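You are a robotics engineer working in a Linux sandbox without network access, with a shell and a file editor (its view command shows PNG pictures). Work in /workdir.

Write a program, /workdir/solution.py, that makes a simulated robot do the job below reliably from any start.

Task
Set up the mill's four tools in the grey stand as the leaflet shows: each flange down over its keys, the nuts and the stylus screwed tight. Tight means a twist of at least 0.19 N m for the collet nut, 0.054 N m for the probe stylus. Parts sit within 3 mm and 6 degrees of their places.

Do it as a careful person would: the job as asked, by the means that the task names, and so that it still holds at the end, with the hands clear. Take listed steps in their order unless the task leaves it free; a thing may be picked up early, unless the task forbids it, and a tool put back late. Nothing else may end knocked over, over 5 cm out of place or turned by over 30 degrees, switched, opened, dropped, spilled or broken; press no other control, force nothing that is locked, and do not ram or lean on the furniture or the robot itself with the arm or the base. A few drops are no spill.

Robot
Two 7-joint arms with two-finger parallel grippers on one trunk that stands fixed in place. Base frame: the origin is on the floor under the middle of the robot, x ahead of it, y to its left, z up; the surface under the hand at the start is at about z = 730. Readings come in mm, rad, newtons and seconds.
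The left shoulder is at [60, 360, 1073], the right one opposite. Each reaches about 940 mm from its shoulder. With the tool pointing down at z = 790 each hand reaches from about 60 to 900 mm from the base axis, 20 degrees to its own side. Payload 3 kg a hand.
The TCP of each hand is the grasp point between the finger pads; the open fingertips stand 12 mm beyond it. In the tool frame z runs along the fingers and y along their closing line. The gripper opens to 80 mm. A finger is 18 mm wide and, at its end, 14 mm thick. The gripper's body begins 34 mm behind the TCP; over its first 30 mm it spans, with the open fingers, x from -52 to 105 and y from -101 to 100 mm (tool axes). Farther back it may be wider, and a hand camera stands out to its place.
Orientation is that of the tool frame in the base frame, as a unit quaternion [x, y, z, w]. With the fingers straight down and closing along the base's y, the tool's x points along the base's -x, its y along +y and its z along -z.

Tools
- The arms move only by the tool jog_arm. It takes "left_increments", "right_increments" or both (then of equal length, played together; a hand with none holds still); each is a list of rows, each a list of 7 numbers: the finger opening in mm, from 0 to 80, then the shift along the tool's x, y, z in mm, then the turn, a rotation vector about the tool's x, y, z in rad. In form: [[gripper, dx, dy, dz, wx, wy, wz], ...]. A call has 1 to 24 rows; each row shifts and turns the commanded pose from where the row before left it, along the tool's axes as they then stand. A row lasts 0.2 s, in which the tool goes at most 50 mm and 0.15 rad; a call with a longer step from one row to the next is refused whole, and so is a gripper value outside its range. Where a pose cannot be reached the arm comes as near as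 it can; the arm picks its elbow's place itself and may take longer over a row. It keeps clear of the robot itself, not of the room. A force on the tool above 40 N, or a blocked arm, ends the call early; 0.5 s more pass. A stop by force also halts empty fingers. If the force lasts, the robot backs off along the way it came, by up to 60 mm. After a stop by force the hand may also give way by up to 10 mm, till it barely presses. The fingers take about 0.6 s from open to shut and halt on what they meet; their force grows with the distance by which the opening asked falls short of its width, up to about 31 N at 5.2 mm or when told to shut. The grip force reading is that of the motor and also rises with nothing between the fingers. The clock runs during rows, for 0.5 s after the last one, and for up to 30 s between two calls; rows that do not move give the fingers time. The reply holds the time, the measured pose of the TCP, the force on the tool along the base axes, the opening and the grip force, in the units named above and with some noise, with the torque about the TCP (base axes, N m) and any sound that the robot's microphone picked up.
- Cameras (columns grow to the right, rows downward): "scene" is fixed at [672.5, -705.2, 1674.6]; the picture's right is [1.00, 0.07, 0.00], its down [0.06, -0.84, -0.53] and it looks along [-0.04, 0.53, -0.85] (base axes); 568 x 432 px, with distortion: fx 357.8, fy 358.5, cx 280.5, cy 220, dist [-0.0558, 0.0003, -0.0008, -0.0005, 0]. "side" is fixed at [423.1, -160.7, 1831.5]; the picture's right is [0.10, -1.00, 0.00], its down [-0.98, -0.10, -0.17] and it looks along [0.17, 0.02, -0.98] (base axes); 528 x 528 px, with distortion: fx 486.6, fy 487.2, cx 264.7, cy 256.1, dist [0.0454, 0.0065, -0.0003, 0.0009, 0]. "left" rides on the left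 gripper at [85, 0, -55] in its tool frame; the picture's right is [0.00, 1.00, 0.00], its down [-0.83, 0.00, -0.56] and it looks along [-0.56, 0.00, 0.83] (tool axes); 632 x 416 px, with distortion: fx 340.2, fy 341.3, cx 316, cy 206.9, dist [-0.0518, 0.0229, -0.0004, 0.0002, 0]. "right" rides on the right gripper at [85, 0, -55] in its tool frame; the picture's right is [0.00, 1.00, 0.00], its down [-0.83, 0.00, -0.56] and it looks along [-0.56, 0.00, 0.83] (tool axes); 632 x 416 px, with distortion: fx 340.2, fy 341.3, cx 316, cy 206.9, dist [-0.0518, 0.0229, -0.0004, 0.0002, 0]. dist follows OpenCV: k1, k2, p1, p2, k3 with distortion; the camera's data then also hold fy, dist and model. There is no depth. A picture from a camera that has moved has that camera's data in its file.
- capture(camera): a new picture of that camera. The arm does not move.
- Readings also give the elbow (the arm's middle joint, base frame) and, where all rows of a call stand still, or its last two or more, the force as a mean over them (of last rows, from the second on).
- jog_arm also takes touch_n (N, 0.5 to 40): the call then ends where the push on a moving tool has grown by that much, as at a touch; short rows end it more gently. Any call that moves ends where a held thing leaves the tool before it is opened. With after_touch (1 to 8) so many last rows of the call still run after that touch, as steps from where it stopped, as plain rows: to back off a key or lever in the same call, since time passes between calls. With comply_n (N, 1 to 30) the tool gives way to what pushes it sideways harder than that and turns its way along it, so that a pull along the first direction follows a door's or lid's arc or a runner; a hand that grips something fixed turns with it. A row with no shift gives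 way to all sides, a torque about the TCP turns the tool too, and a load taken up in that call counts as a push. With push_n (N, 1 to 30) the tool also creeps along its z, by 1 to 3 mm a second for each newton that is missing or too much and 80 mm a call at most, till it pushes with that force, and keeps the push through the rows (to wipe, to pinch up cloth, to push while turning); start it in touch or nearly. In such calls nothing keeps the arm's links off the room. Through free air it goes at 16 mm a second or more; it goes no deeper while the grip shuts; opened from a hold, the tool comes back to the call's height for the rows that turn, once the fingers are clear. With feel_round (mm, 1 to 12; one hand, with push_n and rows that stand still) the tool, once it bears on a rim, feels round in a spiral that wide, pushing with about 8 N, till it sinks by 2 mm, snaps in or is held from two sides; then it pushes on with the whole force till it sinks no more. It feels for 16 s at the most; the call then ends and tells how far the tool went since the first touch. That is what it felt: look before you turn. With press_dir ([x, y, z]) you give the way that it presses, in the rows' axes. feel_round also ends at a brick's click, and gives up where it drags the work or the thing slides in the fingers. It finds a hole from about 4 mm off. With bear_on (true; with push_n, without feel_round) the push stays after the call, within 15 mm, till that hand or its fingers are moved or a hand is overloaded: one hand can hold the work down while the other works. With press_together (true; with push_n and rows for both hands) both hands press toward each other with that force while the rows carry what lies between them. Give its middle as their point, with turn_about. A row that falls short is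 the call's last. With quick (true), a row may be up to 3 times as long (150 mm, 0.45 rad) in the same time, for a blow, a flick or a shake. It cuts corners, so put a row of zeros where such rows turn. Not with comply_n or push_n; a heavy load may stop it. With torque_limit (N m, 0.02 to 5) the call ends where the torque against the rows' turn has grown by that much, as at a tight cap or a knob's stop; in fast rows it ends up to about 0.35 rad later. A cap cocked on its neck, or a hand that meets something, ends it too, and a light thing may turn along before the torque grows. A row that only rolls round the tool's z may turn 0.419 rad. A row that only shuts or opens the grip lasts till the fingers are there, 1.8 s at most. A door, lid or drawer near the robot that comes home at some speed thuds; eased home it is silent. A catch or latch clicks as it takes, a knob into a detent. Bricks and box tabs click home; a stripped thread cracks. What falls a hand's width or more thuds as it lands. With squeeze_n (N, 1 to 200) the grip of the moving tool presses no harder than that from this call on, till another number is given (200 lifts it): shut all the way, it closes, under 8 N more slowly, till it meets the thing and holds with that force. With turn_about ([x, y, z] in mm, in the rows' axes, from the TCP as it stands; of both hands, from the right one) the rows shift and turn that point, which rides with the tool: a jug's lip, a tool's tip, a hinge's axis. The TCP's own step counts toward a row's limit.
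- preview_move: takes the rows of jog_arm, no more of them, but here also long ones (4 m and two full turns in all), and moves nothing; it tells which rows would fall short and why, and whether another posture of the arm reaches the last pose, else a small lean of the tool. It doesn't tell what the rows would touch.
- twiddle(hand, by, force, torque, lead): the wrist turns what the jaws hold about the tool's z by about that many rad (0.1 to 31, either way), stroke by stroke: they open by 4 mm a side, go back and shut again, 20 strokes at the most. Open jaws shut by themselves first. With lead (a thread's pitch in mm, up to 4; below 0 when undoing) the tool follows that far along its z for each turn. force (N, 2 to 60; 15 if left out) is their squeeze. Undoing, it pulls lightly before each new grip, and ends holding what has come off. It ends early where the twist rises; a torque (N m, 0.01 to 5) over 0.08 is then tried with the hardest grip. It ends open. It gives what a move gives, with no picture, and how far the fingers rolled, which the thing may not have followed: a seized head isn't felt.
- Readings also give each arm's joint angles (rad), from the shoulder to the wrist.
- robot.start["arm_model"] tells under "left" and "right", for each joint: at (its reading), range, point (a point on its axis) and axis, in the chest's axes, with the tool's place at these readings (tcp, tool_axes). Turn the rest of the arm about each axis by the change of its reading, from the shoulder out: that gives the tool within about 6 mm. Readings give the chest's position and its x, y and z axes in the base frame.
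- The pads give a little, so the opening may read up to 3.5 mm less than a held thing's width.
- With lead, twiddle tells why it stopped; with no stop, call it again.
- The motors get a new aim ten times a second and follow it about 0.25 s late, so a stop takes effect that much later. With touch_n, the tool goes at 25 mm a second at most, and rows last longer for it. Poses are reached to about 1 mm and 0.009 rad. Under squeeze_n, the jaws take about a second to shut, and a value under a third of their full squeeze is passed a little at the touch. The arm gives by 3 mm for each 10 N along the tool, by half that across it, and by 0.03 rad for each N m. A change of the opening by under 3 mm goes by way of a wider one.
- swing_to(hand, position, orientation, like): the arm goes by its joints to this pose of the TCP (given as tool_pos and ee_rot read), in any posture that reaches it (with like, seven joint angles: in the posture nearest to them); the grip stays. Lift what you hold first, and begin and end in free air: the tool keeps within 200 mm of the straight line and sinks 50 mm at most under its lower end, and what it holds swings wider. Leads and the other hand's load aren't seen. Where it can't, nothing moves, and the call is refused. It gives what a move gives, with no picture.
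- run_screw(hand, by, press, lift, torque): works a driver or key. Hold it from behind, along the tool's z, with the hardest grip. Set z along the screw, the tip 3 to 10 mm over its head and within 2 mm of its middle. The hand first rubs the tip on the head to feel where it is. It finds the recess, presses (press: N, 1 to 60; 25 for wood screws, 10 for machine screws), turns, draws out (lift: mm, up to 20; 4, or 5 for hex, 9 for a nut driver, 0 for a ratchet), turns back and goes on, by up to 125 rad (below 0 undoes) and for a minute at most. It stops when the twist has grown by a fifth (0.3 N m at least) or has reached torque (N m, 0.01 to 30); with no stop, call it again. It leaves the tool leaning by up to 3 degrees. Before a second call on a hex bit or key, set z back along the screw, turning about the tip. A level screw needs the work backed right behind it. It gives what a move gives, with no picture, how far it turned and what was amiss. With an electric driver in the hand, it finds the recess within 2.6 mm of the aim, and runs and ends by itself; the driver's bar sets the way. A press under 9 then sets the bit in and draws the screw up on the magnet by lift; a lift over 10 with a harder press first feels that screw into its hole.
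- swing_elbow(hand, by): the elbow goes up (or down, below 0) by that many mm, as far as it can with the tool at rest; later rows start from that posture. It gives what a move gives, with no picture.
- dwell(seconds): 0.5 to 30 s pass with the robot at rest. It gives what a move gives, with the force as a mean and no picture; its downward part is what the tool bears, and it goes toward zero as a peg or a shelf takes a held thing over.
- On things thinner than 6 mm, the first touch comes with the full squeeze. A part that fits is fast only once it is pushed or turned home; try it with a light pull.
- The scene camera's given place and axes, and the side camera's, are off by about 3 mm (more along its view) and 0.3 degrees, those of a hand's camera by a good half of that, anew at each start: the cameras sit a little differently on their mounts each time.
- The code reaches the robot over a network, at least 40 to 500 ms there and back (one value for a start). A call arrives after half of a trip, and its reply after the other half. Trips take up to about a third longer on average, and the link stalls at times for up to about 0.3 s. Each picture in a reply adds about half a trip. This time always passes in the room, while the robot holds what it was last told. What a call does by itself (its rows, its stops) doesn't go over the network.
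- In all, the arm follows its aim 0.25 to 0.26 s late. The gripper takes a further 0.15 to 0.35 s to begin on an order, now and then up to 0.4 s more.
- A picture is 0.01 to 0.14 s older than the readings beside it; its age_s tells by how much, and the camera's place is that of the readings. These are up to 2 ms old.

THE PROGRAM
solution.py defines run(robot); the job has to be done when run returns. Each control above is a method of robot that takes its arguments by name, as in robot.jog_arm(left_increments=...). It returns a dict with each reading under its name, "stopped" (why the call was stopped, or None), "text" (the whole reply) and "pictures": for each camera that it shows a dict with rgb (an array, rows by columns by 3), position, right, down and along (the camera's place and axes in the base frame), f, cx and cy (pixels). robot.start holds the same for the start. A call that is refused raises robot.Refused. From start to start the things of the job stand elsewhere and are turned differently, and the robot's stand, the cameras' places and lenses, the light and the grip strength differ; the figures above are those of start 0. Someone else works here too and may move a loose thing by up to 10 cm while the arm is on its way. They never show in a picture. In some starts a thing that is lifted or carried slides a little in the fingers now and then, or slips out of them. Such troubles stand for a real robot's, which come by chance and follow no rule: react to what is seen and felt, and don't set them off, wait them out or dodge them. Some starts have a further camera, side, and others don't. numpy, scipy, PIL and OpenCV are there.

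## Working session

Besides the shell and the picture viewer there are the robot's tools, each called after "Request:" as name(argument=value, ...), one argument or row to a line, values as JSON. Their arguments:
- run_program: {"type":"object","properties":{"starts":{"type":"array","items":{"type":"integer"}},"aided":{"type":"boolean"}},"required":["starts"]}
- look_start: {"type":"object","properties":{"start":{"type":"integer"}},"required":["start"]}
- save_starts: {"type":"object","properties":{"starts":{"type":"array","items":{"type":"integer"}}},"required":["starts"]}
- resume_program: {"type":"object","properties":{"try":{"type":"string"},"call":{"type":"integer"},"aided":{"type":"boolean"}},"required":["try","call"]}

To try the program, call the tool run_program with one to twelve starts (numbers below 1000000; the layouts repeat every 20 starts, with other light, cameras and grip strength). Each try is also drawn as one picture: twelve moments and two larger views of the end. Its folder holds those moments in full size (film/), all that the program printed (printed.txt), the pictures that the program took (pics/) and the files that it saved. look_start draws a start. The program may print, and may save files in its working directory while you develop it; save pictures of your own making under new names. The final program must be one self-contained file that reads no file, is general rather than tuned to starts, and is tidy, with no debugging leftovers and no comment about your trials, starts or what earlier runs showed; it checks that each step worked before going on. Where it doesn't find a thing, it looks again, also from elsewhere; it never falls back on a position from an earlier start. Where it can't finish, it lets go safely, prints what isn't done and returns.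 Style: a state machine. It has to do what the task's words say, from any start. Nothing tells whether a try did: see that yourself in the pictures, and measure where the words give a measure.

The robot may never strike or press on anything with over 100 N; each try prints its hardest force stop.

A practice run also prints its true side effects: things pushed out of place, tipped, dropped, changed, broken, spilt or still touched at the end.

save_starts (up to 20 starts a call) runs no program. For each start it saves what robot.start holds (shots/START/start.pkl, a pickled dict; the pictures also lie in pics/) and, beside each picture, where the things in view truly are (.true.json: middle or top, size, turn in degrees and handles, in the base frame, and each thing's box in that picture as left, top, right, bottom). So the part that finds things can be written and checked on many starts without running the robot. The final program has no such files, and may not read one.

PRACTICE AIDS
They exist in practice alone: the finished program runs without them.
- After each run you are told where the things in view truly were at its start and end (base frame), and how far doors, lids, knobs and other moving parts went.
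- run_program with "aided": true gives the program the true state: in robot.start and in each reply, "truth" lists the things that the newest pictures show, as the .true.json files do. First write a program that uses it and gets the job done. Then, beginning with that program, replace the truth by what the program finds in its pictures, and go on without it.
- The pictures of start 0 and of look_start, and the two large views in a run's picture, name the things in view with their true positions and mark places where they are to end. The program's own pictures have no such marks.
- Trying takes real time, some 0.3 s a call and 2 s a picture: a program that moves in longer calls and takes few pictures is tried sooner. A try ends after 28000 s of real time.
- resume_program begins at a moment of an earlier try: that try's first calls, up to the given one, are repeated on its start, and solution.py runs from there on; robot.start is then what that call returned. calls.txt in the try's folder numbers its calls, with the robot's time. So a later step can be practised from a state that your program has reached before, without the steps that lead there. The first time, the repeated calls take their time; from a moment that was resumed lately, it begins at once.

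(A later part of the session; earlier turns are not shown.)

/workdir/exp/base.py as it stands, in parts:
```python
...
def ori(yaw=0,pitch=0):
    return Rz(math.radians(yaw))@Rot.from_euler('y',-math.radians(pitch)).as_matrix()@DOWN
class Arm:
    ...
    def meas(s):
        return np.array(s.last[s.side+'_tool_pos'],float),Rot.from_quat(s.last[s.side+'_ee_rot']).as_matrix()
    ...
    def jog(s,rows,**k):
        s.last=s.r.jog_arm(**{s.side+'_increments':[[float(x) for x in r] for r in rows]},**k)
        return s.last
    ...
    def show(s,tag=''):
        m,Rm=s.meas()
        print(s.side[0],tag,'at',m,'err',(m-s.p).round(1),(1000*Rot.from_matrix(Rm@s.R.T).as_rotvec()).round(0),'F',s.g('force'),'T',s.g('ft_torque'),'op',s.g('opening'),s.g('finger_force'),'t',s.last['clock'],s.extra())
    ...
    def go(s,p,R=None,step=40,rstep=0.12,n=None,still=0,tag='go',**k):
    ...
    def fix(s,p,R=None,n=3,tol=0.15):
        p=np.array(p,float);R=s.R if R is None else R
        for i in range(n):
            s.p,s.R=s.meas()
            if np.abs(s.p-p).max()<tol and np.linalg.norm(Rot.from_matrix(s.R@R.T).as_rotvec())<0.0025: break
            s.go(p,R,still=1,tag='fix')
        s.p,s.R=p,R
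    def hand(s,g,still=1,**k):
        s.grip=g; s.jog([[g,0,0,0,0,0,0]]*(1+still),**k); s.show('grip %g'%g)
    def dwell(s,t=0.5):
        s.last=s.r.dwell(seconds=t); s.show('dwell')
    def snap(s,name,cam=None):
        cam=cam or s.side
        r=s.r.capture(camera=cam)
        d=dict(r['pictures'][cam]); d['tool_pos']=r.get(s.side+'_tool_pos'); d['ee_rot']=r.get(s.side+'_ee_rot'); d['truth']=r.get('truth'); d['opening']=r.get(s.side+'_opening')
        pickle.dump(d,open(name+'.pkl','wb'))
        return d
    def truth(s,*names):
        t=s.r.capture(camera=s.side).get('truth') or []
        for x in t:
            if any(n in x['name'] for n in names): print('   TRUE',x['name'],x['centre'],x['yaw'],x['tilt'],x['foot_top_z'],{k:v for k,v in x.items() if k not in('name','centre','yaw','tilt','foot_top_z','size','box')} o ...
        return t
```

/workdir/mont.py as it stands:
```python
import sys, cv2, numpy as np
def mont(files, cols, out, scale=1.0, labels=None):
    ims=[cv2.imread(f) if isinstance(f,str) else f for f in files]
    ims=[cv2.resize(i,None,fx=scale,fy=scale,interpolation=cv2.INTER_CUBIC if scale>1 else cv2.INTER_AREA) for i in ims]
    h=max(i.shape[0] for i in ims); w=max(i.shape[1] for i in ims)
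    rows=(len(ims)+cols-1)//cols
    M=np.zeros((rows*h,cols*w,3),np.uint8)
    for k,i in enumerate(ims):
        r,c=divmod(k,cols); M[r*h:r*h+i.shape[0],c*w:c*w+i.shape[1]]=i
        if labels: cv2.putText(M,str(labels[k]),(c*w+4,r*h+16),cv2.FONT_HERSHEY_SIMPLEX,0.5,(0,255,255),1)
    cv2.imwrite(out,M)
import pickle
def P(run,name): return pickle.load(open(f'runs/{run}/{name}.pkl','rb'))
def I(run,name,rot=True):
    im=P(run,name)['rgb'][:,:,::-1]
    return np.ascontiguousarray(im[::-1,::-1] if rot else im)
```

View /workdir/v/a.png

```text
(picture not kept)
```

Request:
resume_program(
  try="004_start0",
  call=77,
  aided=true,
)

```text
start 0: the program ran to its end; ended at 195 s after 62 calls; force stops 0; side effects: none; picture: runs/005_start0/film.png
truly, at the start (base frame, mm): collet chuck middle [559.0, 173.0, 808.0], turned -65.0 degrees; large collet middle [547.0, -512.0, 763.0], turned -90.0 degrees; end mill middle [667.0, -446.0, 771.0], turned -90.0 degrees; collet chuck middle [559.0, 91.0, 808.0], turned -125.0 degrees; medium collet middle [547.0, -570.0, 763.0], turned -90.0 degrees; chamfer mill middle [667.0, -490.0, 769.0], turned -90.0 degrees; collet chuck middle [641.0, 91.0, 808.0], turned -30.0 degrees; small collet middle [547.0, -454.0, 763.0], turned -90.0 degrees; twist drill middle [667.0, -534.0, 774.0], turned -90.0 degrees; touch probe middle [641.0, 173.0, 818.0], turned -75.0 degrees; collet nut middle [602.0, -449.0, 766.0], turned -93.0 degrees; collet nut middle [596.0, -516.0, 766.0], turned -90.0 degrees; collet nut middle [607.0, -576.0, 766.0], turned -90.0 degrees; probe stylus middle [667.0, -578.0, 771.0], turned -90.0 degrees; toe strap middle [581.0, 433.0, 737.0], turned 3.0 degrees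; setting block middle [730.0, 418.0, 748.0], turned 0.0 degrees
truly, at the end (base frame, mm): collet chuck middle [670.0, -148.0, 808.0], turned -90.0 degrees; large collet middle [670.0, -66.0, 878.0], turned -90.0 degrees; end mill middle [667.0, -446.0, 771.0], turned -90.0 degrees; collet chuck middle [670.0, -66.0, 808.0], turned -90.0 degrees; medium collet middle [670.0, -149.0, 878.0], turned -90.0 degrees; chamfer mill middle [667.0, -490.0, 769.0], turned -90.0 degrees; collet chuck middle [670.0, -230.0, 808.0], turned -90.0 degrees; small collet middle [671.0, -230.0, 878.0], turned -89.0 degrees; twist drill middle [667.0, -534.0, 774.0], turned -90.0 degrees; touch probe middle [670.0, -312.0, 818.0], turned -90.0 degrees; collet nut middle [602.0, -449.0, 766.0], turned -93.0 degrees; collet nut middle [596.0, -516.0, 766.0], turned -90.0 degrees; collet nut middle [607.0, -576.0, 766.0], turned -90.0 degrees; probe stylus middle [667.0, -578.0, 771.0], turned -90.0 degrees; toe strap middle [581.0, 505.0, 737.0], turned -2.0 degrees; toe strap middle [581.0, 433.0, 737.0], turned 3.0 degrees
6.] F [0.6, -0.2, -0.6] T [0.01, 0.0, -0.01] op 40.1 0.0 t 173.2 
r go at [ 546.6 -453.4  780.9] err [-0.4  0.6 -0.1] [ 2.  0. -6.] F [-0.4, 0.3, -0.6] T [-0.01, 0.0, 0.0] op 40.1 0.2 t 175.9 
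r grip 0 at [ 546.6 -453.4  780.8] err [-0.4  0.6 -0.2] [ 2.  0. -6.] F [-0.1, 0.6, 0.7] T [-0.03, -0.01, -0.02] op 24.2 31.3 t 177.5 
r go at [ 547.6 -454.1  830.1] err [ 0.6 -0.1  0.1] [ 0.  6. -6.] F [-0.5, 0.4, -0.5] T [-0.01, -0.02, 0.03] op 24.2 31.1 t 179.3 
r go at [ 547.6 -454.7  958.8] err [ 0.6 -0.7 -1.2] [ 2.  6. -6.] F [0.1, -0.5, -0.1] T [0.0, 0.03, 0.02] op 24.2 31.2 t 180.7 
r go at [ 672.2 -231.   960.8] err [ 2.2 -1.   0.8] [ 0.  6. -6.] F [0.9, 0.4, -0.4] T [0.01, 0.03, -0.02] op 24.2 31.5 t 182.6 
r go at [ 671.4 -230.6  924.9] err [ 1.4 -0.6 -0.1] [ 0.  6. -6.] F [0.1, 0.1, -2.4] T [0.03, -0.01, -0.02] op 24.2 30.8 t 183.6 
r fix at [ 670.2 -229.6  925.6] err [0.2 0.4 0.6] [ 2. -4.  4.] F [-0.1, 0.5, -1.2] T [-0.01, 0.01, -0.01] op 24.2 31.5 t 184.6 
r go at [ 670.4 -229.8  895. ] err [ 0.4  0.2 15. ] [ 2. -4.  4.] F [0.3, 1.1, 0.3] T [0.03, -0.06, -0.02] op 24.2 31.2 t 187.5 ["stopped in row 12 (right hand): the force on the tool changed by as much as was asked; the commanded pose now lies on the row's line, as far along as the tool got"]
r grip 40 at [ 670.4 -229.8  895. ] err [0. 0. 0.] [0. 0. 0.] F [0.2, 0.2, 0.3] T [0.01, -0.03, 0.01] op 40.3 0.0 t 189.1 
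r go at [ 670.3 -230.1  959.2] err [ 0.3 -0.1 -0.8] [0. 0. 0.] F [0.1, -0.1, 0.2] T [-0.02, 0.05, -0.01] op 40.3 0.0 t 190.1 
   TRUE collet chuck [670.0, -148.0, 808.0] -90.0 0 [735.0, 882.0] 
   TRUE large collet [670.0, -66.0, 878.0] -90.0 0 [860.0, 895.0] 
   TRUE collet chuck [670.0, -66.0, 808.0] -90.0 0 [735.0, 882.0] 
   TRUE medium collet [670.0, -149.0, 878.0] -90.0 0 [860.0, 895.0] 
   TRUE collet chuck [670.0, -230.0, 808.0] -90.0 0 [735.0, 882.0] 
   TRUE small collet [671.0, -230.0, 878.0] -89.0 0 [860.0, 895.0] 
   TRUE collet nut [602.0, -449.0, 766.0] -93.0 0 [754.0, 779.0] 
   TRUE collet nut [596.0, -516.0, 766.0] -90.0 0 [754.0, 779.0] 
   TRUE collet nut [607.0, -576.0, 766.0] -90.0 0 [754.0, 779.0] 
r go at [ 660.2 -147.7  930. ] err [0.2 0.3 0. ] [-2. -0. -0.] F [0.0, 0.3, 0.7] T [0.0, 0.01, -0.03] op 40.3 0.1 t 191.5 
r go at [ 560.1 -148.   920.1] err [0.1 0.  0.1] [ 3. -2. -3.] F [-0.1, 1.0, 0.2] T [-0.01, 0.02, 0.02] op 40.3 0.0 t 193.4 
r go at [ 597.8 -300.1  959.5] err [-2.2 -0.1 -0.5] [4. 4. 4.] F [-0.9, -0.3, 0.4] T [-0.03, -0.01, -0.02] op 40.3 0.0 t 195.2
```

```bash
cd /workdir; ls runs; cut -c1-330 runs/005*/printed.txt | head -42
```

```text
002_start6
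003_start0
004_start0
005_start0
r go at [669.4 -69.6 959.7] err [-0.6  0.4 -0.3] [-6.  1.  3.] F [0.4, 0.2, -0.9] T [0.06, 0.05, -0.05] op 62.4 0.1 t 102.7 
r go at [669.7 -70.3 879.4] err [-0.3 -0.3 -0.6] [-2. -0.  3.] F [-1.0, -0.3, 0.2] T [0.0, 0.0, -0.03] op 62.4 0.1 t 106.7 
r grip 0 at [668.6 -67.8 879.6] err [-1.4  2.2 -0.4] [-2. -2.  7.] F [1.0, 4.3, -0.2] T [-0.04, 0.02, 0.01] op 30.4 30.8 t 108.7 
r go at [669.  -65.9 889.6] err [-1.   0.1 -0.4] [-2. -0.  5.] F [0.4, 0.0, -9.4] T [0.0, 0.04, -0.01] op 30.4 31.2 t 110.3 
   TRUE collet chuck [670.0, -148.0, 808.0] -90.0 0 [735.0, 882.0] 
   TRUE collet chuck [670.0, -66.0, 818.0] -90.0 0 [745.0, 892.0] 
   TRUE collet chuck [670.0, -230.0, 808.0] -90.0 0 [735.0, 882.0] 
r go at [669.  -65.5 889.7] err [-1.   0.5 -0.3] [-2. -0. -2.] F [0.1, 0.4, -9.9] T [0.01, 0.01, -0.01] op 30.4 30.8 t 111.4 
r go at [669.4 -66.  886.8] err [-0.6  0.  16.8] [-2. -0. -2.] F [0.0, 0.3, -8.8] T [0.01, 0.02, -0.01] op 30.4 31.3 t 112.7 ["stopped in row 4 (right hand): the force on the tool changed by as much as was asked; the commanded pose now lies on the row's line, as far along as the tool got"]
r go at [669.1 -65.8 886.8] err [-0.3  0.2  0. ] [ 0. -6.  1.] F [0.5, -1.3, -2.6] T [0.02, -0.02, 0.03] op 30.4 31.2 t 115.7 
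   TRUE collet chuck [670.0, -148.0, 808.0] -90.0 0 [735.0, 882.0] 
   TRUE collet chuck [670.0, -65.0, 816.0] -96.0 0 [742.0, 889.0] 
   TRUE collet chuck [670.0, -230.0, 808.0] -90.0 0 [735.0, 882.0] 
r go at [669.  -66.2 882.6] err [-0.1 -0.4 -4.2] [3. 6. 1.] F [1.6, 0.5, -9.8] T [-0.07, -0.12, -0.09] op 30.4 30.4 t 117.2 
r dwell at [669.  -65.8 884.5] err [0.  0.4 1.9] [-2. -2.  0.] F [-0.2, -0.7, -10.1] T [-0.02, 0.05, -0.03] op 30.4 30.7 t 118.2 
r grip 62 at [669.  -65.8 884.5] err [0.  0.4 1.9] [-2. -2.  0.] F [-0.3, -0.3, 0.0] T [-0.02, -0.02, -0.03] op 62.5 0.0 t 119.8 
r go at [670.2 -64.9 962.6] err [0.2 1.1 2.6] [-2.  0. -2.] F [0.0, 0.0, -1.8] T [-0.03, -0.02, 0.0] op 62.5 0.1 t 121.0 
   TRUE collet chuck [670.0, -148.0, 808.0] -90.0 0 [735.0, 882.0] 
   TRUE collet chuck [670.0, -66.0, 808.0] -90.0 0 [735.0, 882.0] 
   TRUE collet chuck [670.0, -230.0, 808.0] -90.0 0 [735.0, 882.0] 
r go at [ 545.6 -399.9  963.6] err [-1.4  0.1  3.6] [ 2. -2.  0.] F [0.1, 0.2, -0.3] T [0.01, 0.04, -0.01] op 40.4 0.0 t 123.4 
r go at [ 546.8 -511.8  832.6] err [-0.2  0.2  2.6] [ 0.  0. -2.] F [0.1, -0.3, 0.2] T [0.01, 0.02, 0.02] op 40.4 0.0 t 125.2 
r fix at [ 546.8 -511.5  830.8] err [-0.2  0.5  0.8] [-2. -2.  0.] F [-0.3, 0.7, 1.0] T [0.0, -0.03, 0.0] op 40.4 0.0 t 126.2 
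r go at [ 546.4 -511.6  782.4] err [-0.6  0.4  1.4] [-2. -2.  0.] F [0.2, -0.2, 0.8] T [-0.01, -0.01, 0.01] op 40.4 0.0 t 128.9 
r grip 0 at [ 546.4 -511.6  782.4] err [-0.6  0.4  1.4] [-2. -2.  0.] F [-0.4, -0.2, -1.0] T [-0.02, 0.0, -0.05] op 24.0 30.6 t 130.5 
r go at [ 546.5 -511.1  830.9] err [-0.5  0.9  0.9] [-2.  0.  0.] F [-0.5, 0.1, -0.7] T [0.03, 0.02, -0.01] op 24.0 30.8 t 132.2 
r go at [ 546.9 -511.   960.4] err [-0.1  1.   0.4] [-2.  0.  0.] F [0.6, -0.4, -1.4] T [0.02, 0.02, 0.03] op 24.0 31.1 t 133.7 
r go at [669.  -63.5 960.9] err [-1.   2.5  0.9] [-8.  0.  6.] F [-0.4, -0.6, -0.4] T [0.04, 0.0, -0.04] op 24.0 31.2 t 136.7 
r go at [668.9 -64.2 925.7] err [-1.1  1.8  0.7] [-6.  0.  6.] F [1.0, 0.4, -0.6] T [0.01, -0.01, -0.01] op 24.0 30.8 t 137.7 
r fix at [670.3 -66.2 924.7] err [ 0.3 -0.2 -0.3] [ 4.  0. -4.] F [-0.5, 0.4, -1.0] T [0.02, -0.01, -0.04] op 24.0 31.1 t 138.6 
r go at [669.4 -65.7 896.2] err [-0.6  0.3 16.2] [ 4.  0. -4.] F [0.1, 0.5, -0.1] T [0.01, 0.02, 0.0] op 24.0 30.8 t 141.6 ["stopped in row 12 (right hand): the force on the tool changed by as much as was asked; the commanded pose now lies on the row's line, as far along as the tool got"]
r grip 40 at [669.4 -65.7 896.1] err [ 0.   0.  -0.1] [0. 0. 0.] F [-0.4, 0.2, -0.6] T [0.01, 0.0, -0.01] op 40.2 0.1 t 143.3 
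r go at [670.  -66.5 959.6] err [ 0.  -0.5 -0.4] [0. 0. 0.] F [0.9, 0.4, -0.3] T [0.0, -0.04, -0.01] op 40.2 0.1 t 144.3 
r go at [ 547.3 -400.2  959.7] err [ 0.3 -0.2 -0.3] [ 2. -2. -0.] F [0.2, 0.4, -0.5] T [-0.03, -0.01, 0.02] op 40.2 0.1 t 146.7 
r go at [ 547.6 -572.3  829.8] err [ 0.6 -2.3 -0.2] [-2.  4. -2.] F [0.9, -0.3, -0.4] T [0.02, -0.03, 0.0] op 40.2 0.1 t 148.6 
r fix at [ 547.8 -569.5  829.9] err [ 0.8  0.5 -0.1] [-2. -6.  0.] F [0.4, -0.7, 0.1] T [-0.02, -0.01, 0.02] op 40.2 0.0 t 149.6 
r go at [ 547.8 -568.8  781.6] err [0.8 1.2 0.6] [-2. -6.  0.] F [0.2, -0.9, -0.2] T [0.0, -0.01, -0.02] op 40.2 0.2 t 152.3 
r grip 0 at [ 547.8 -568.8  781.9] err [0.8 1.2 0.9] [-2. -6.  0.] F [0.1, 0.0, 0.7] T [0.0, -0.02, -0.03] op 24.3 31.4 t 153.9 
r go at [ 547.2 -568.7  830.7] err [0.2 1.3 0.7] [-2. -6.  0.] F [-0.4, 0.0, -0.5] T [0.02, 0.03, -0.02] op 24.3 30.6 t 155.6 
r go at [ 547.4 -568.   961.6] err [0.4 2.  1.6] [-2. -6.  0.] F [-0.4, 0.4, 0.0] T [0.03, 0.03, 0.01] op 24.3 31.2 t 157.0 
r go at [ 668.6 -146.6  961.4] err [-1.4  1.4  1.4] [-2. -6.  4.] F [0.6, -1.2, 0.1] T [-0.03, 0.01, 0.02] op 24.3 30.9 t 159.8 
r go at [ 668.9 -147.8  926.2] err [-1.1  0.2  1.2] [ 0. -8.  6.] F [0.1, -0.9, -0.7] T [0.02, 0.02, 0.02] op 24.3 30.3 t 160.8 
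```

```bash
cd /workdir; tail -2 runs/005_start0/calls.txt; head -2 runs/005_start0/calls.txt
cat > exp/e5.py <<'E'
def run(robot):
    A=Arm(robot,'right')
    for k,((x,y),top,d,py,off) in enumerate([((667,-446),808,16,-66,(0,0)),((667,-490),804,12,-148.6,(0,0)),((667,-534),814,8,-230,(0,0))]):
        A.grip=d+14
        yaw=60
        A.go([x,y,980],ori(yaw)); A.go([x,y,840],still=1); A.fix([x,y,840],ori(yaw),n=1)
        z=top-10
        A.go([x,y,z],step=20,still=1,touch_n=8)
        A.hand(0,still=2)
        A.go([x,y,z+40],step=10,still=3)
        A.snap(f'c{k}'); A.truth('mill','drill')
        L=z-734
        A.go([x,y,1000]);A.go([670,py,1000],ori(0));A.go([670,py,895+L+4],still=1);A.fix([670+off[0],py+off[1],895+L+4],n=2,tol=0.4)
        A.snap(f'd{k}')
        A.go(A.p-[0,0,8],step=1.5,touch_n=3)
        if A.last['stopped']:
            A.dwell()
            A.jog([[0,0,0,0,0,0,0]]*2,push_n=5,feel_round=3); A.p,A.R=A.meas(); A.show('feel')
        A.go([A.p[0],A.p[1],850+L],step=4,touch_n=5)
        A.dwell()
        A.snap(f'e{k}')
        A.hand(d+14,still=2)
        A.go([670,py,990])
        A.truth('mill','drill','large','medium','small')
    A.go([660,-148,970],still=1);A.snap('f0')
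    A.go([560,-148,940],ori(0,30),still=1);A.snap('f1')
    A.go([600,-300,990],ori(0))
E
cat exp/base.py exp/e5.py > solution.py
```

```text
138 193.5 s capture
139 195.2 s jog_arm
1 2.0 s jog_arm
2 4.3 s jog_arm
```

Request:
resume_program(
  try="005_start0",
  call=139,
  aided=true,
)

```text
start 0: the program ran to its end; ended at 281 s after 68 calls; force stops 0; side effects: none; picture: runs/006_start0/film.png
truly, at the start (base frame, mm): collet chuck middle [559.0, 173.0, 808.0], turned -65.0 degrees; large collet middle [547.0, -512.0, 763.0], turned -90.0 degrees; end mill middle [667.0, -446.0, 771.0], turned -90.0 degrees; collet chuck middle [559.0, 91.0, 808.0], turned -125.0 degrees; medium collet middle [547.0, -570.0, 763.0], turned -90.0 degrees; chamfer mill middle [667.0, -490.0, 769.0], turned -90.0 degrees; collet chuck middle [641.0, 91.0, 808.0], turned -30.0 degrees; small collet middle [547.0, -454.0, 763.0], turned -90.0 degrees; twist drill middle [667.0, -534.0, 774.0], turned -90.0 degrees; touch probe middle [641.0, 173.0, 818.0], turned -75.0 degrees; collet nut middle [602.0, -449.0, 766.0], turned -93.0 degrees; collet nut middle [596.0, -516.0, 766.0], turned -90.0 degrees; collet nut middle [607.0, -576.0, 766.0], turned -90.0 degrees; probe stylus middle [667.0, -578.0, 771.0], turned -90.0 degrees; toe strap middle [581.0, 433.0, 737.0], turned 3.0 degrees; setting block middle [730.0, 418.0, 748.0], turned 0.0 degrees
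truly, at the end (base frame, mm): collet chuck middle [670.0, -148.0, 808.0], turned -90.0 degrees; large collet middle [670.0, -66.0, 878.0], turned -90.0 degrees; end mill middle [670.0, -66.0, 897.0], turned -150.0 degrees; collet chuck middle [670.0, -66.0, 808.0], turned -90.0 degrees; medium collet middle [670.0, -148.0, 878.0], turned -95.0 degrees; chamfer mill middle [670.0, -149.0, 895.0], turned -150.0 degrees; collet chuck middle [670.0, -230.0, 808.0], turned -90.0 degrees; small collet middle [506.0, -200.0, 742.0], turned -160.0 degrees; twist drill middle [671.0, -229.0, 900.0], turned -150.0 degrees; touch probe middle [670.0, -313.0, 818.0], turned -90.0 degrees; collet nut middle [602.0, -449.0, 766.0], turned -93.0 degrees; collet nut middle [596.0, -516.0, 766.0], turned -90.0 degrees; collet nut middle [607.0, -576.0, 766.0], turned -90.0 degrees; probe stylus middle [667.0, -578.0, 771.0], turned -90.0 degrees; toe strap middle [581.0, 505.0, 737.0], turned -2.0 degrees; toe strap middle [581.0, 433.0, 737.0], turned 3.0 degrees
] err [ 0.1  0.3 -0.7] [2. 1. 4.] F [0.1, -0.8, 0.3] T [0.01, 0.01, 0.0] op 7.4 31.6 t 260.5 
   TRUE end mill [670.0, -66.0, 897.0] -150.0 0 [860.0, 934.0] 
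   TRUE chamfer mill [670.0, -149.0, 895.0] -150.0 0 [860.0, 930.0] 
   TRUE twist drill [667.0, -534.0, 813.0] -90.0 0 [773.0, 853.0] 
r go at [ 666.  -534.   999.2] err [-1.   0.  -0.8] [0. 0. 3.] F [-0.3, 0.3, -2.3] T [0.04, 0.0, 0.01] op 7.4 30.7 t 262.1 
r go at [ 670.3 -228.8  999.2] err [ 0.3  1.2 -0.8] [-4. -4.  8.] F [0.5, 0.2, -1.0] T [0.02, 0.04, 0.0] op 7.4 30.9 t 264.7 
r go at [ 670.4 -229.5  968.5] err [ 0.4  0.5 -0.5] [-4. -6. -2.] F [0.1, 0.1, -0.7] T [-0.01, 0.01, -0.01] op 7.4 30.8 t 265.6 
r fix at [ 669.  -229.5  968.9] err [-1.   0.5 -0.1] [-4.  4. -2.] F [-1.2, -0.1, -1.2] T [0.0, -0.02, 0.0] op 7.4 31.3 t 266.6 
r fix at [ 670.4 -230.5  969.4] err [ 0.4 -0.5  0.4] [4. 4. 6.] F [0.2, 0.6, -0.4] T [0.01, 0.0, 0.01] op 7.4 30.9 t 267.6 
r go at [ 670.5 -229.9  960.8] err [ 0.5  0.1 -0.2] [4. 6. 6.] F [0.7, 0.2, 0.3] T [-0.01, 0.0, 0.02] op 7.4 30.4 t 269.5 
r go at [ 670.7 -229.9  930.4] err [ 0.7  0.1 10.4] [ 6. -4.  8.] F [0.5, 0.4, 0.0] T [0.03, 0.01, -0.03] op 7.4 30.9 t 272.1 ["stopped in row 10 (right hand): the force on the tool changed by as much as was asked; the commanded pose now lies on the row's line, as far along as the tool got"]
r dwell at [ 670.7 -229.9  930.4] err [0. 0. 0.] [2. 0. 0.] F [-0.5, 0.8, 0.4] T [-0.02, 0.01, -0.01] op 7.4 31.1 t 273.1 
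r grip 22 at [ 670.7 -229.9  930.4] err [0. 0. 0.] [2. 0. 0.] F [0.1, 0.4, -1.0] T [0.01, 0.0, -0.03] op 22.4 0.1 t 274.8 
r go at [ 670.6 -231.4  989.8] err [ 0.6 -1.4 -0.2] [0. 0. 0.] F [0.4, -0.5, -1.1] T [-0.02, 0.06, 0.03] op 22.4 0.1 t 275.8 
   TRUE large collet [670.0, -66.0, 878.0] -90.0 0 [860.0, 895.0] 
   TRUE end mill [670.0, -66.0, 897.0] -150.0 0 [860.0, 934.0] 
   TRUE medium collet [670.0, -148.0, 878.0] -95.0 0 [860.0, 895.0] 
   TRUE chamfer mill [670.0, -149.0, 895.0] -150.0 0 [860.0, 930.0] 
   TRUE small collet [506.0, -200.0, 742.0] -160.0 83 [726.0, 758.0] 
   TRUE twist drill [671.0, -229.0, 900.0] -150.0 0 [860.0, 940.0] 
r go at [ 661.2 -149.   970.5] err [ 1.2 -1.   0.5] [0. 0. 0.] F [0.8, 0.3, 0.2] T [0.0, 0.01, 0.0] op 22.4 0.1 t 277.3 
r go at [ 560.  -148.6  940.9] err [ 0.  -0.6  0.9] [-1.  4. -4.] F [0.3, 0.1, -0.5] T [-0.04, -0.02, -0.01] op 22.4 0.1 t 279.2 
r go at [ 600.  -299.9  990. ] err [0.  0.1 0. ] [ 2.  6. -2.] F [-0.2, -0.4, -0.7] T [0.02, -0.01, -0.02] op 22.4 0.1 t 281.0
```

```bash
cd /workdir; cut -c1-330 runs/006*/printed.txt | head -50
```

```text
r go at [ 668.5 -445.8  981.6] err [1.5 0.2 1.6] [-3.  1.  2.] F [0.8, 0.8, 0.0] T [-0.02, 0.0, 0.0] op 30.0 0.0 t 197.8 
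r go at [ 667.7 -446.3  840.6] err [ 0.7 -0.3  0.6] [-3.  1. -4.] F [-0.5, -0.4, 0.2] T [0.01, -0.02, 0.01] op 30.0 0.0 t 199.3 
r fix at [ 666.8 -446.6  841.2] err [-0.2 -0.6  1.2] [-4. -0. -4.] F [-0.1, -0.1, 0.2] T [0.0, -0.03, -0.02] op 30.0 0.1 t 200.3 
r go at [ 667.1 -445.4  798.7] err [0.1 0.6 0.7] [-3.  1. -4.] F [-0.6, -0.1, 0.8] T [-0.01, -0.02, -0.01] op 30.0 0.1 t 202.8 
r grip 0 at [ 667.1 -445.4  798.7] err [0.1 0.6 0.7] [-4. -0.  4.] F [-0.5, -0.2, 0.8] T [0.02, 0.01, -0.02] op 15.5 30.6 t 204.3 
r go at [ 667.1 -445.8  838.5] err [0.1 0.2 0.5] [-3.  1.  4.] F [-0.1, -0.6, -1.1] T [0.01, 0.0, -0.01] op 15.5 30.8 t 206.3 
   TRUE end mill [667.0, -446.0, 811.0] -90.0 0 [774.0, 848.0] 
   TRUE chamfer mill [667.0, -490.0, 769.0] -90.0 0 [734.0, 804.0] 
   TRUE twist drill [667.0, -534.0, 774.0] -90.0 0 [734.0, 814.0] 
r go at [ 667.1 -445.6 1000.5] err [0.1 0.4 0.5] [-3.  1.  4.] F [0.6, 0.2, -1.8] T [0.0, -0.01, 0.0] op 15.5 31.0 t 208.1 
r go at [668.8 -66.3 999.3] err [-1.2 -0.3 -0.7] [4. 0. 6.] F [0.9, -0.5, -1.6] T [0.04, 0.02, -0.01] op 15.5 30.9 t 210.7 
r go at [668.4 -65.9 963.2] err [-1.6  0.1  0.2] [-2.  4.  0.] F [-0.6, 0.9, -1.7] T [-0.05, -0.02, 0.01] op 15.5 31.2 t 211.9 
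r fix at [670.5 -66.2 963.1] err [ 0.5 -0.2  0.1] [-2. -4.  0.] F [-0.1, -0.3, -0.6] T [-0.02, 0.04, -0.03] op 15.5 30.7 t 212.9 
r fix at [670.8 -66.2 962.6] err [ 0.8 -0.2 -0.4] [-2.  6.  0.] F [0.0, 0.3, -0.9] T [-0.01, -0.01, 0.0] op 15.5 30.9 t 213.9 
r go at [670.8 -66.1 955.1] err [ 0.8 -0.1  0.1] [-2.  6.  0.] F [-0.2, 0.0, -1.3] T [-0.03, -0.04, -0.04] op 15.5 31.0 t 215.8 
r go at [671.1 -65.4 924.7] err [ 1.1  0.6 10.7] [-2.  4.  0.] F [0.6, 0.0, -0.9] T [-0.01, -0.06, 0.02] op 15.5 30.8 t 218.4 ["stopped in row 11 (right hand): the force on the tool changed by as much as was asked; the commanded pose now lies on the row's line, as far along as the tool got"]
r dwell at [671.1 -65.4 924.7] err [0. 0. 0.] [0. 0. 0.] F [-0.4, 1.0, -0.1] T [0.01, -0.01, -0.01] op 15.5 30.9 t 219.5 
r grip 30 at [671.1 -65.4 924.7] err [0. 0. 0.] [0. 0. 0.] F [-0.5, 0.0, 0.2] T [0.0, 0.01, -0.01] op 29.7 0.2 t 221.2 
r go at [669.1 -66.5 989.9] err [-0.9 -0.5 -0.1] [-0.  2. -0.] F [0.6, 0.0, -0.3] T [0.03, -0.01, 0.0] op 29.7 0.1 t 222.2 
   TRUE large collet [670.0, -66.0, 878.0] -90.0 0 [860.0, 895.0] 
   TRUE end mill [670.0, -66.0, 897.0] -150.0 0 [860.0, 934.0] 
   TRUE medium collet [670.0, -148.0, 878.0] -95.0 0 [860.0, 895.0] 
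   TRUE chamfer mill [667.0, -490.0, 769.0] -90.0 0 [734.0, 804.0] 
   TRUE small collet [506.0, -200.0, 742.0] -160.0 83 [726.0, 758.0] 
   TRUE twist drill [667.0, -534.0, 774.0] -90.0 0 [734.0, 814.0] 
r go at [ 666.9 -490.6  978.4] err [-0.1 -0.6 -1.6] [ 5. -1.  7.] F [-1.1, -0.2, -0.1] T [-0.04, -0.02, -0.01] op 25.1 0.0 t 225.0 
r go at [ 666.7 -490.1  838.3] err [-0.3 -0.1 -1.7] [ 1. -2.  2.] F [-0.2, -0.4, -0.3] T [0.02, 0.03, 0.02] op 25.1 0.0 t 226.6 
r fix at [ 666.6 -490.2  839.8] err [-0.4 -0.2 -0.2] [ 0. -4.  2.] F [-0.1, 0.8, -0.3] T [-0.02, 0.0, 0.01] op 25.1 0.0 t 227.6 
r go at [ 666.9 -490.   794.3] err [-0.1  0.   0.3] [ 1. -2.  2.] F [0.3, 0.2, 0.2] T [-0.02, 0.02, 0.03] op 25.1 0.1 t 230.2 
r grip 0 at [ 666.9 -490.   794.3] err [-0.1  0.   0.3] [ 2. -3.  2.] F [-0.2, -0.1, 1.1] T [0.02, -0.03, -0.03] op 11.2 31.0 t 231.7 
r go at [ 667.2 -489.6  833.9] err [ 0.2  0.4 -0.1] [ 1. -2.  2.] F [0.1, 0.1, -1.3] T [0.0, -0.01, 0.04] op 11.2 31.4 t 233.7 
   TRUE end mill [670.0, -66.0, 897.0] -150.0 0 [860.0, 934.0] 
   TRUE chamfer mill [667.0, -490.0, 809.0] -90.0 0 [774.0, 844.0] 
   TRUE twist drill [667.0, -534.0, 774.0] -90.0 0 [734.0, 814.0] 
r go at [ 666.5 -490.3  999.3] err [-0.5 -0.3 -0.7] [ 1. -2.  2.] F [-0.3, -0.5, -2.4] T [-0.01, 0.02, -0.04] op 11.2 30.7 t 235.5 
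r go at [ 671.7 -149.8 1001.7] err [ 1.7 -1.2  1.7] [6. 2. 4.] F [0.6, -0.6, -0.4] T [0.05, 0.0, 0.01] op 11.2 31.1 t 237.8 
r go at [ 671.2 -149.4  960.2] err [ 1.2 -0.8  1.2] [ 8.  2. -2.] F [0.6, -0.1, -1.1] T [0.0, 0.03, 0.01] op 11.2 31.1 t 239.0 
r fix at [ 670.1 -148.7  959.1] err [ 0.1 -0.1  0.1] [-2.  0. -2.] F [0.1, 0.1, -0.5] T [-0.02, -0.01, -0.02] op 11.2 31.3 t 240.0 
r fix at [ 670.1 -148.6  959.2] err [0.1 0.  0.2] [-2.  0. -2.] F [0.7, -0.3, -0.4] T [0.02, -0.01, 0.0] op 11.2 30.9 t 240.9 
r go at [ 670.2 -148.3  951. ] err [0.2 0.3 0. ] [-2.  0. -2.] F [-0.4, 1.0, -0.1] T [-0.01, -0.03, 0.02] op 11.2 30.9 t 242.8 
r go at [ 670.  -148.2  920.4] err [ 0.   0.4 10.4] [-2.  0. -2.] F [0.0, 0.0, -0.1] T [0.0, -0.02, 0.0] op 11.2 31.5 t 245.5 ["stopped in row 11 (right hand): the force on the tool changed by as much as was asked; the commanded pose now lies on the row's line, as far along as the tool got"]
r dwell at [ 670.  -148.2  920.4] err [0. 0. 0.] [0. 0. 0.] F [1.0, -0.4, -0.4] T [0.01, -0.01, 0.01] op 11.2 31.0 t 246.6 
r grip 26 at [ 669.5 -148.3  920.4] err [-0.5 -0.1  0. ] [0. 0. 0.] F [-0.3, 0.1, -0.2] T [0.0, 0.01, 0.01] op 26.4 0.0 t 248.3 
r go at [ 668.7 -148.5  990.2] err [-1.3  0.1  0.2] [-0. -2.  0.] F [-0.2, -0.5, -0.6] T [-0.01, 0.0, 0.02] op 26.4 0.1 t 249.4 
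   TRUE large collet [670.0, -66.0, 878.0] -90.0 0 [860.0, 895.0] 
   TRUE end mill [670.0, -66.0, 897.0] -150.0 0 [860.0, 934.0] 
   TRUE medium collet [670.0, -148.0, 878.0] -95.0 0 [860.0, 895.0] 
   TRUE chamfer mill [670.0, -149.0, 895.0] -150.0 0 [860.0, 930.0] 
   TRUE small collet [506.0, -200.0, 742.0] -160.0 83 [726.0, 758.0] 
   TRUE twist drill [667.0, -534.0, 774.0] -90.0 0 [734.0, 814.0] 
```

```bash
cd /workdir; ls runs/006_start0/film runs/006_start0/pics | head -60 | tr '\n' ' '; python3 -c "
from mont import *
R='006_start0'
for n in ('c0','d0','e0'):
    print(n,[(t['centre'],t['tilt']) for t in P(R,n)['truth'] if t['name']=='small collet'])
for n in ('f0','f1'):
    print(n,[(t['centre'],t['tilt']) for t in P('005_start0',n)['truth'] if t['name']=='small collet'])
"
```

```text
runs/006_start0/film: 00_101s.png 01_115s.png 02_124s.png 03_138s.png 04_156s.png 05_165s.png 06_187s.png 07_198s.png 08_222s.png 09_248s.png 10_262s.png 11_281s.png  runs/006_start0/pics: 176_right.json 176_right.png 177_right.json 177_right.png 184_right.json 184_right.png 188_right.json 188_right.png 192_right.json 192_right.png 199_right.json 199_right.png 200_right.json 200_right.png 207_right.json 207_right.png 211_right.json 211_right.png 215_right.json 215_right.png 222_right.json 222_right.png 223_right.json 223_right.png 230_right.json 230_right.png 234_right.json 234_right.png 237_right.json 237_right.png 240_right.json 240_right.png 242_right.json 242_right.png c0 [([506.0, -200.0, 742.0], 83)]
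d0 [([506.0, -200.0, 742.0], 83)]
e0 [([506.0, -200.0, 742.0], 83)]
f0 [([671.0, -230.0, 878.0], 0)]
f1 [([671.0, -230.0, 878.0], 0)]
```

View /workdir/runs/006_start0/film.png

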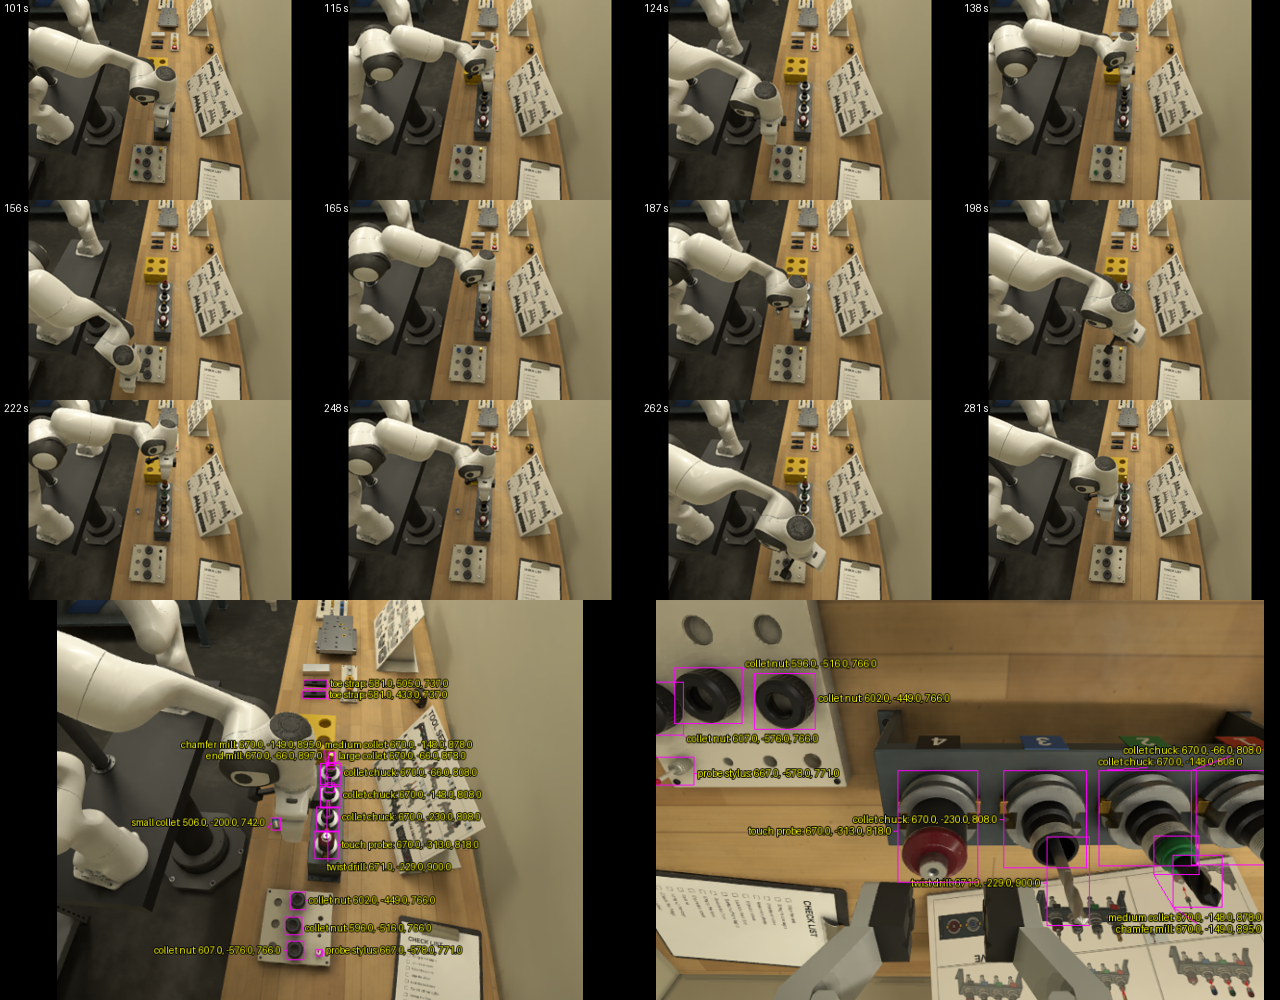

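```bash
cd /workdir; python3 -c "
from mont import *
import glob
fs=sorted(glob.glob('runs/006_start0/film/*'))[5:9]+sorted(glob.glob('runs/005_start0/film/*'))[-4:]
ims=[cv2.imread(f) for f in fs];print(ims[0].shape)
ims=[i[130:400,170:380] for i in ims]
mont(ims,4,'v/a.png',2,[f[5:8]+f[-9:] for f in fs])
"; diff <(head -139 runs/006_start0/calls.txt) runs/005_start0/calls.txt | head; sed -n 138,150p runs/006_start0/calls.txt
```

```text
(400, 640, 3)
80,139c80,139
< 80 108.2 s jog_arm
< 81 109.8 s jog_arm
< 82 109.8 s capture
< 83 110.8 s jog_arm
< 84 112.2 s jog_arm
< 85 115.1 s jog_arm
< 86 115.2 s capture
< 87 116.6 s jog_arm
< 88 117.7 s dwell
138 193.4 s capture
139 195.4 s jog_arm
140 197.8 s jog_arm
141 199.3 s jog_arm
142 200.3 s jog_arm
143 202.8 s jog_arm
144 204.3 s jog_arm
145 206.3 s jog_arm
146 206.4 s capture
147 206.5 s capture
148 208.1 s jog_arm
149 210.7 s jog_arm
150 211.9 s jog_arm
```

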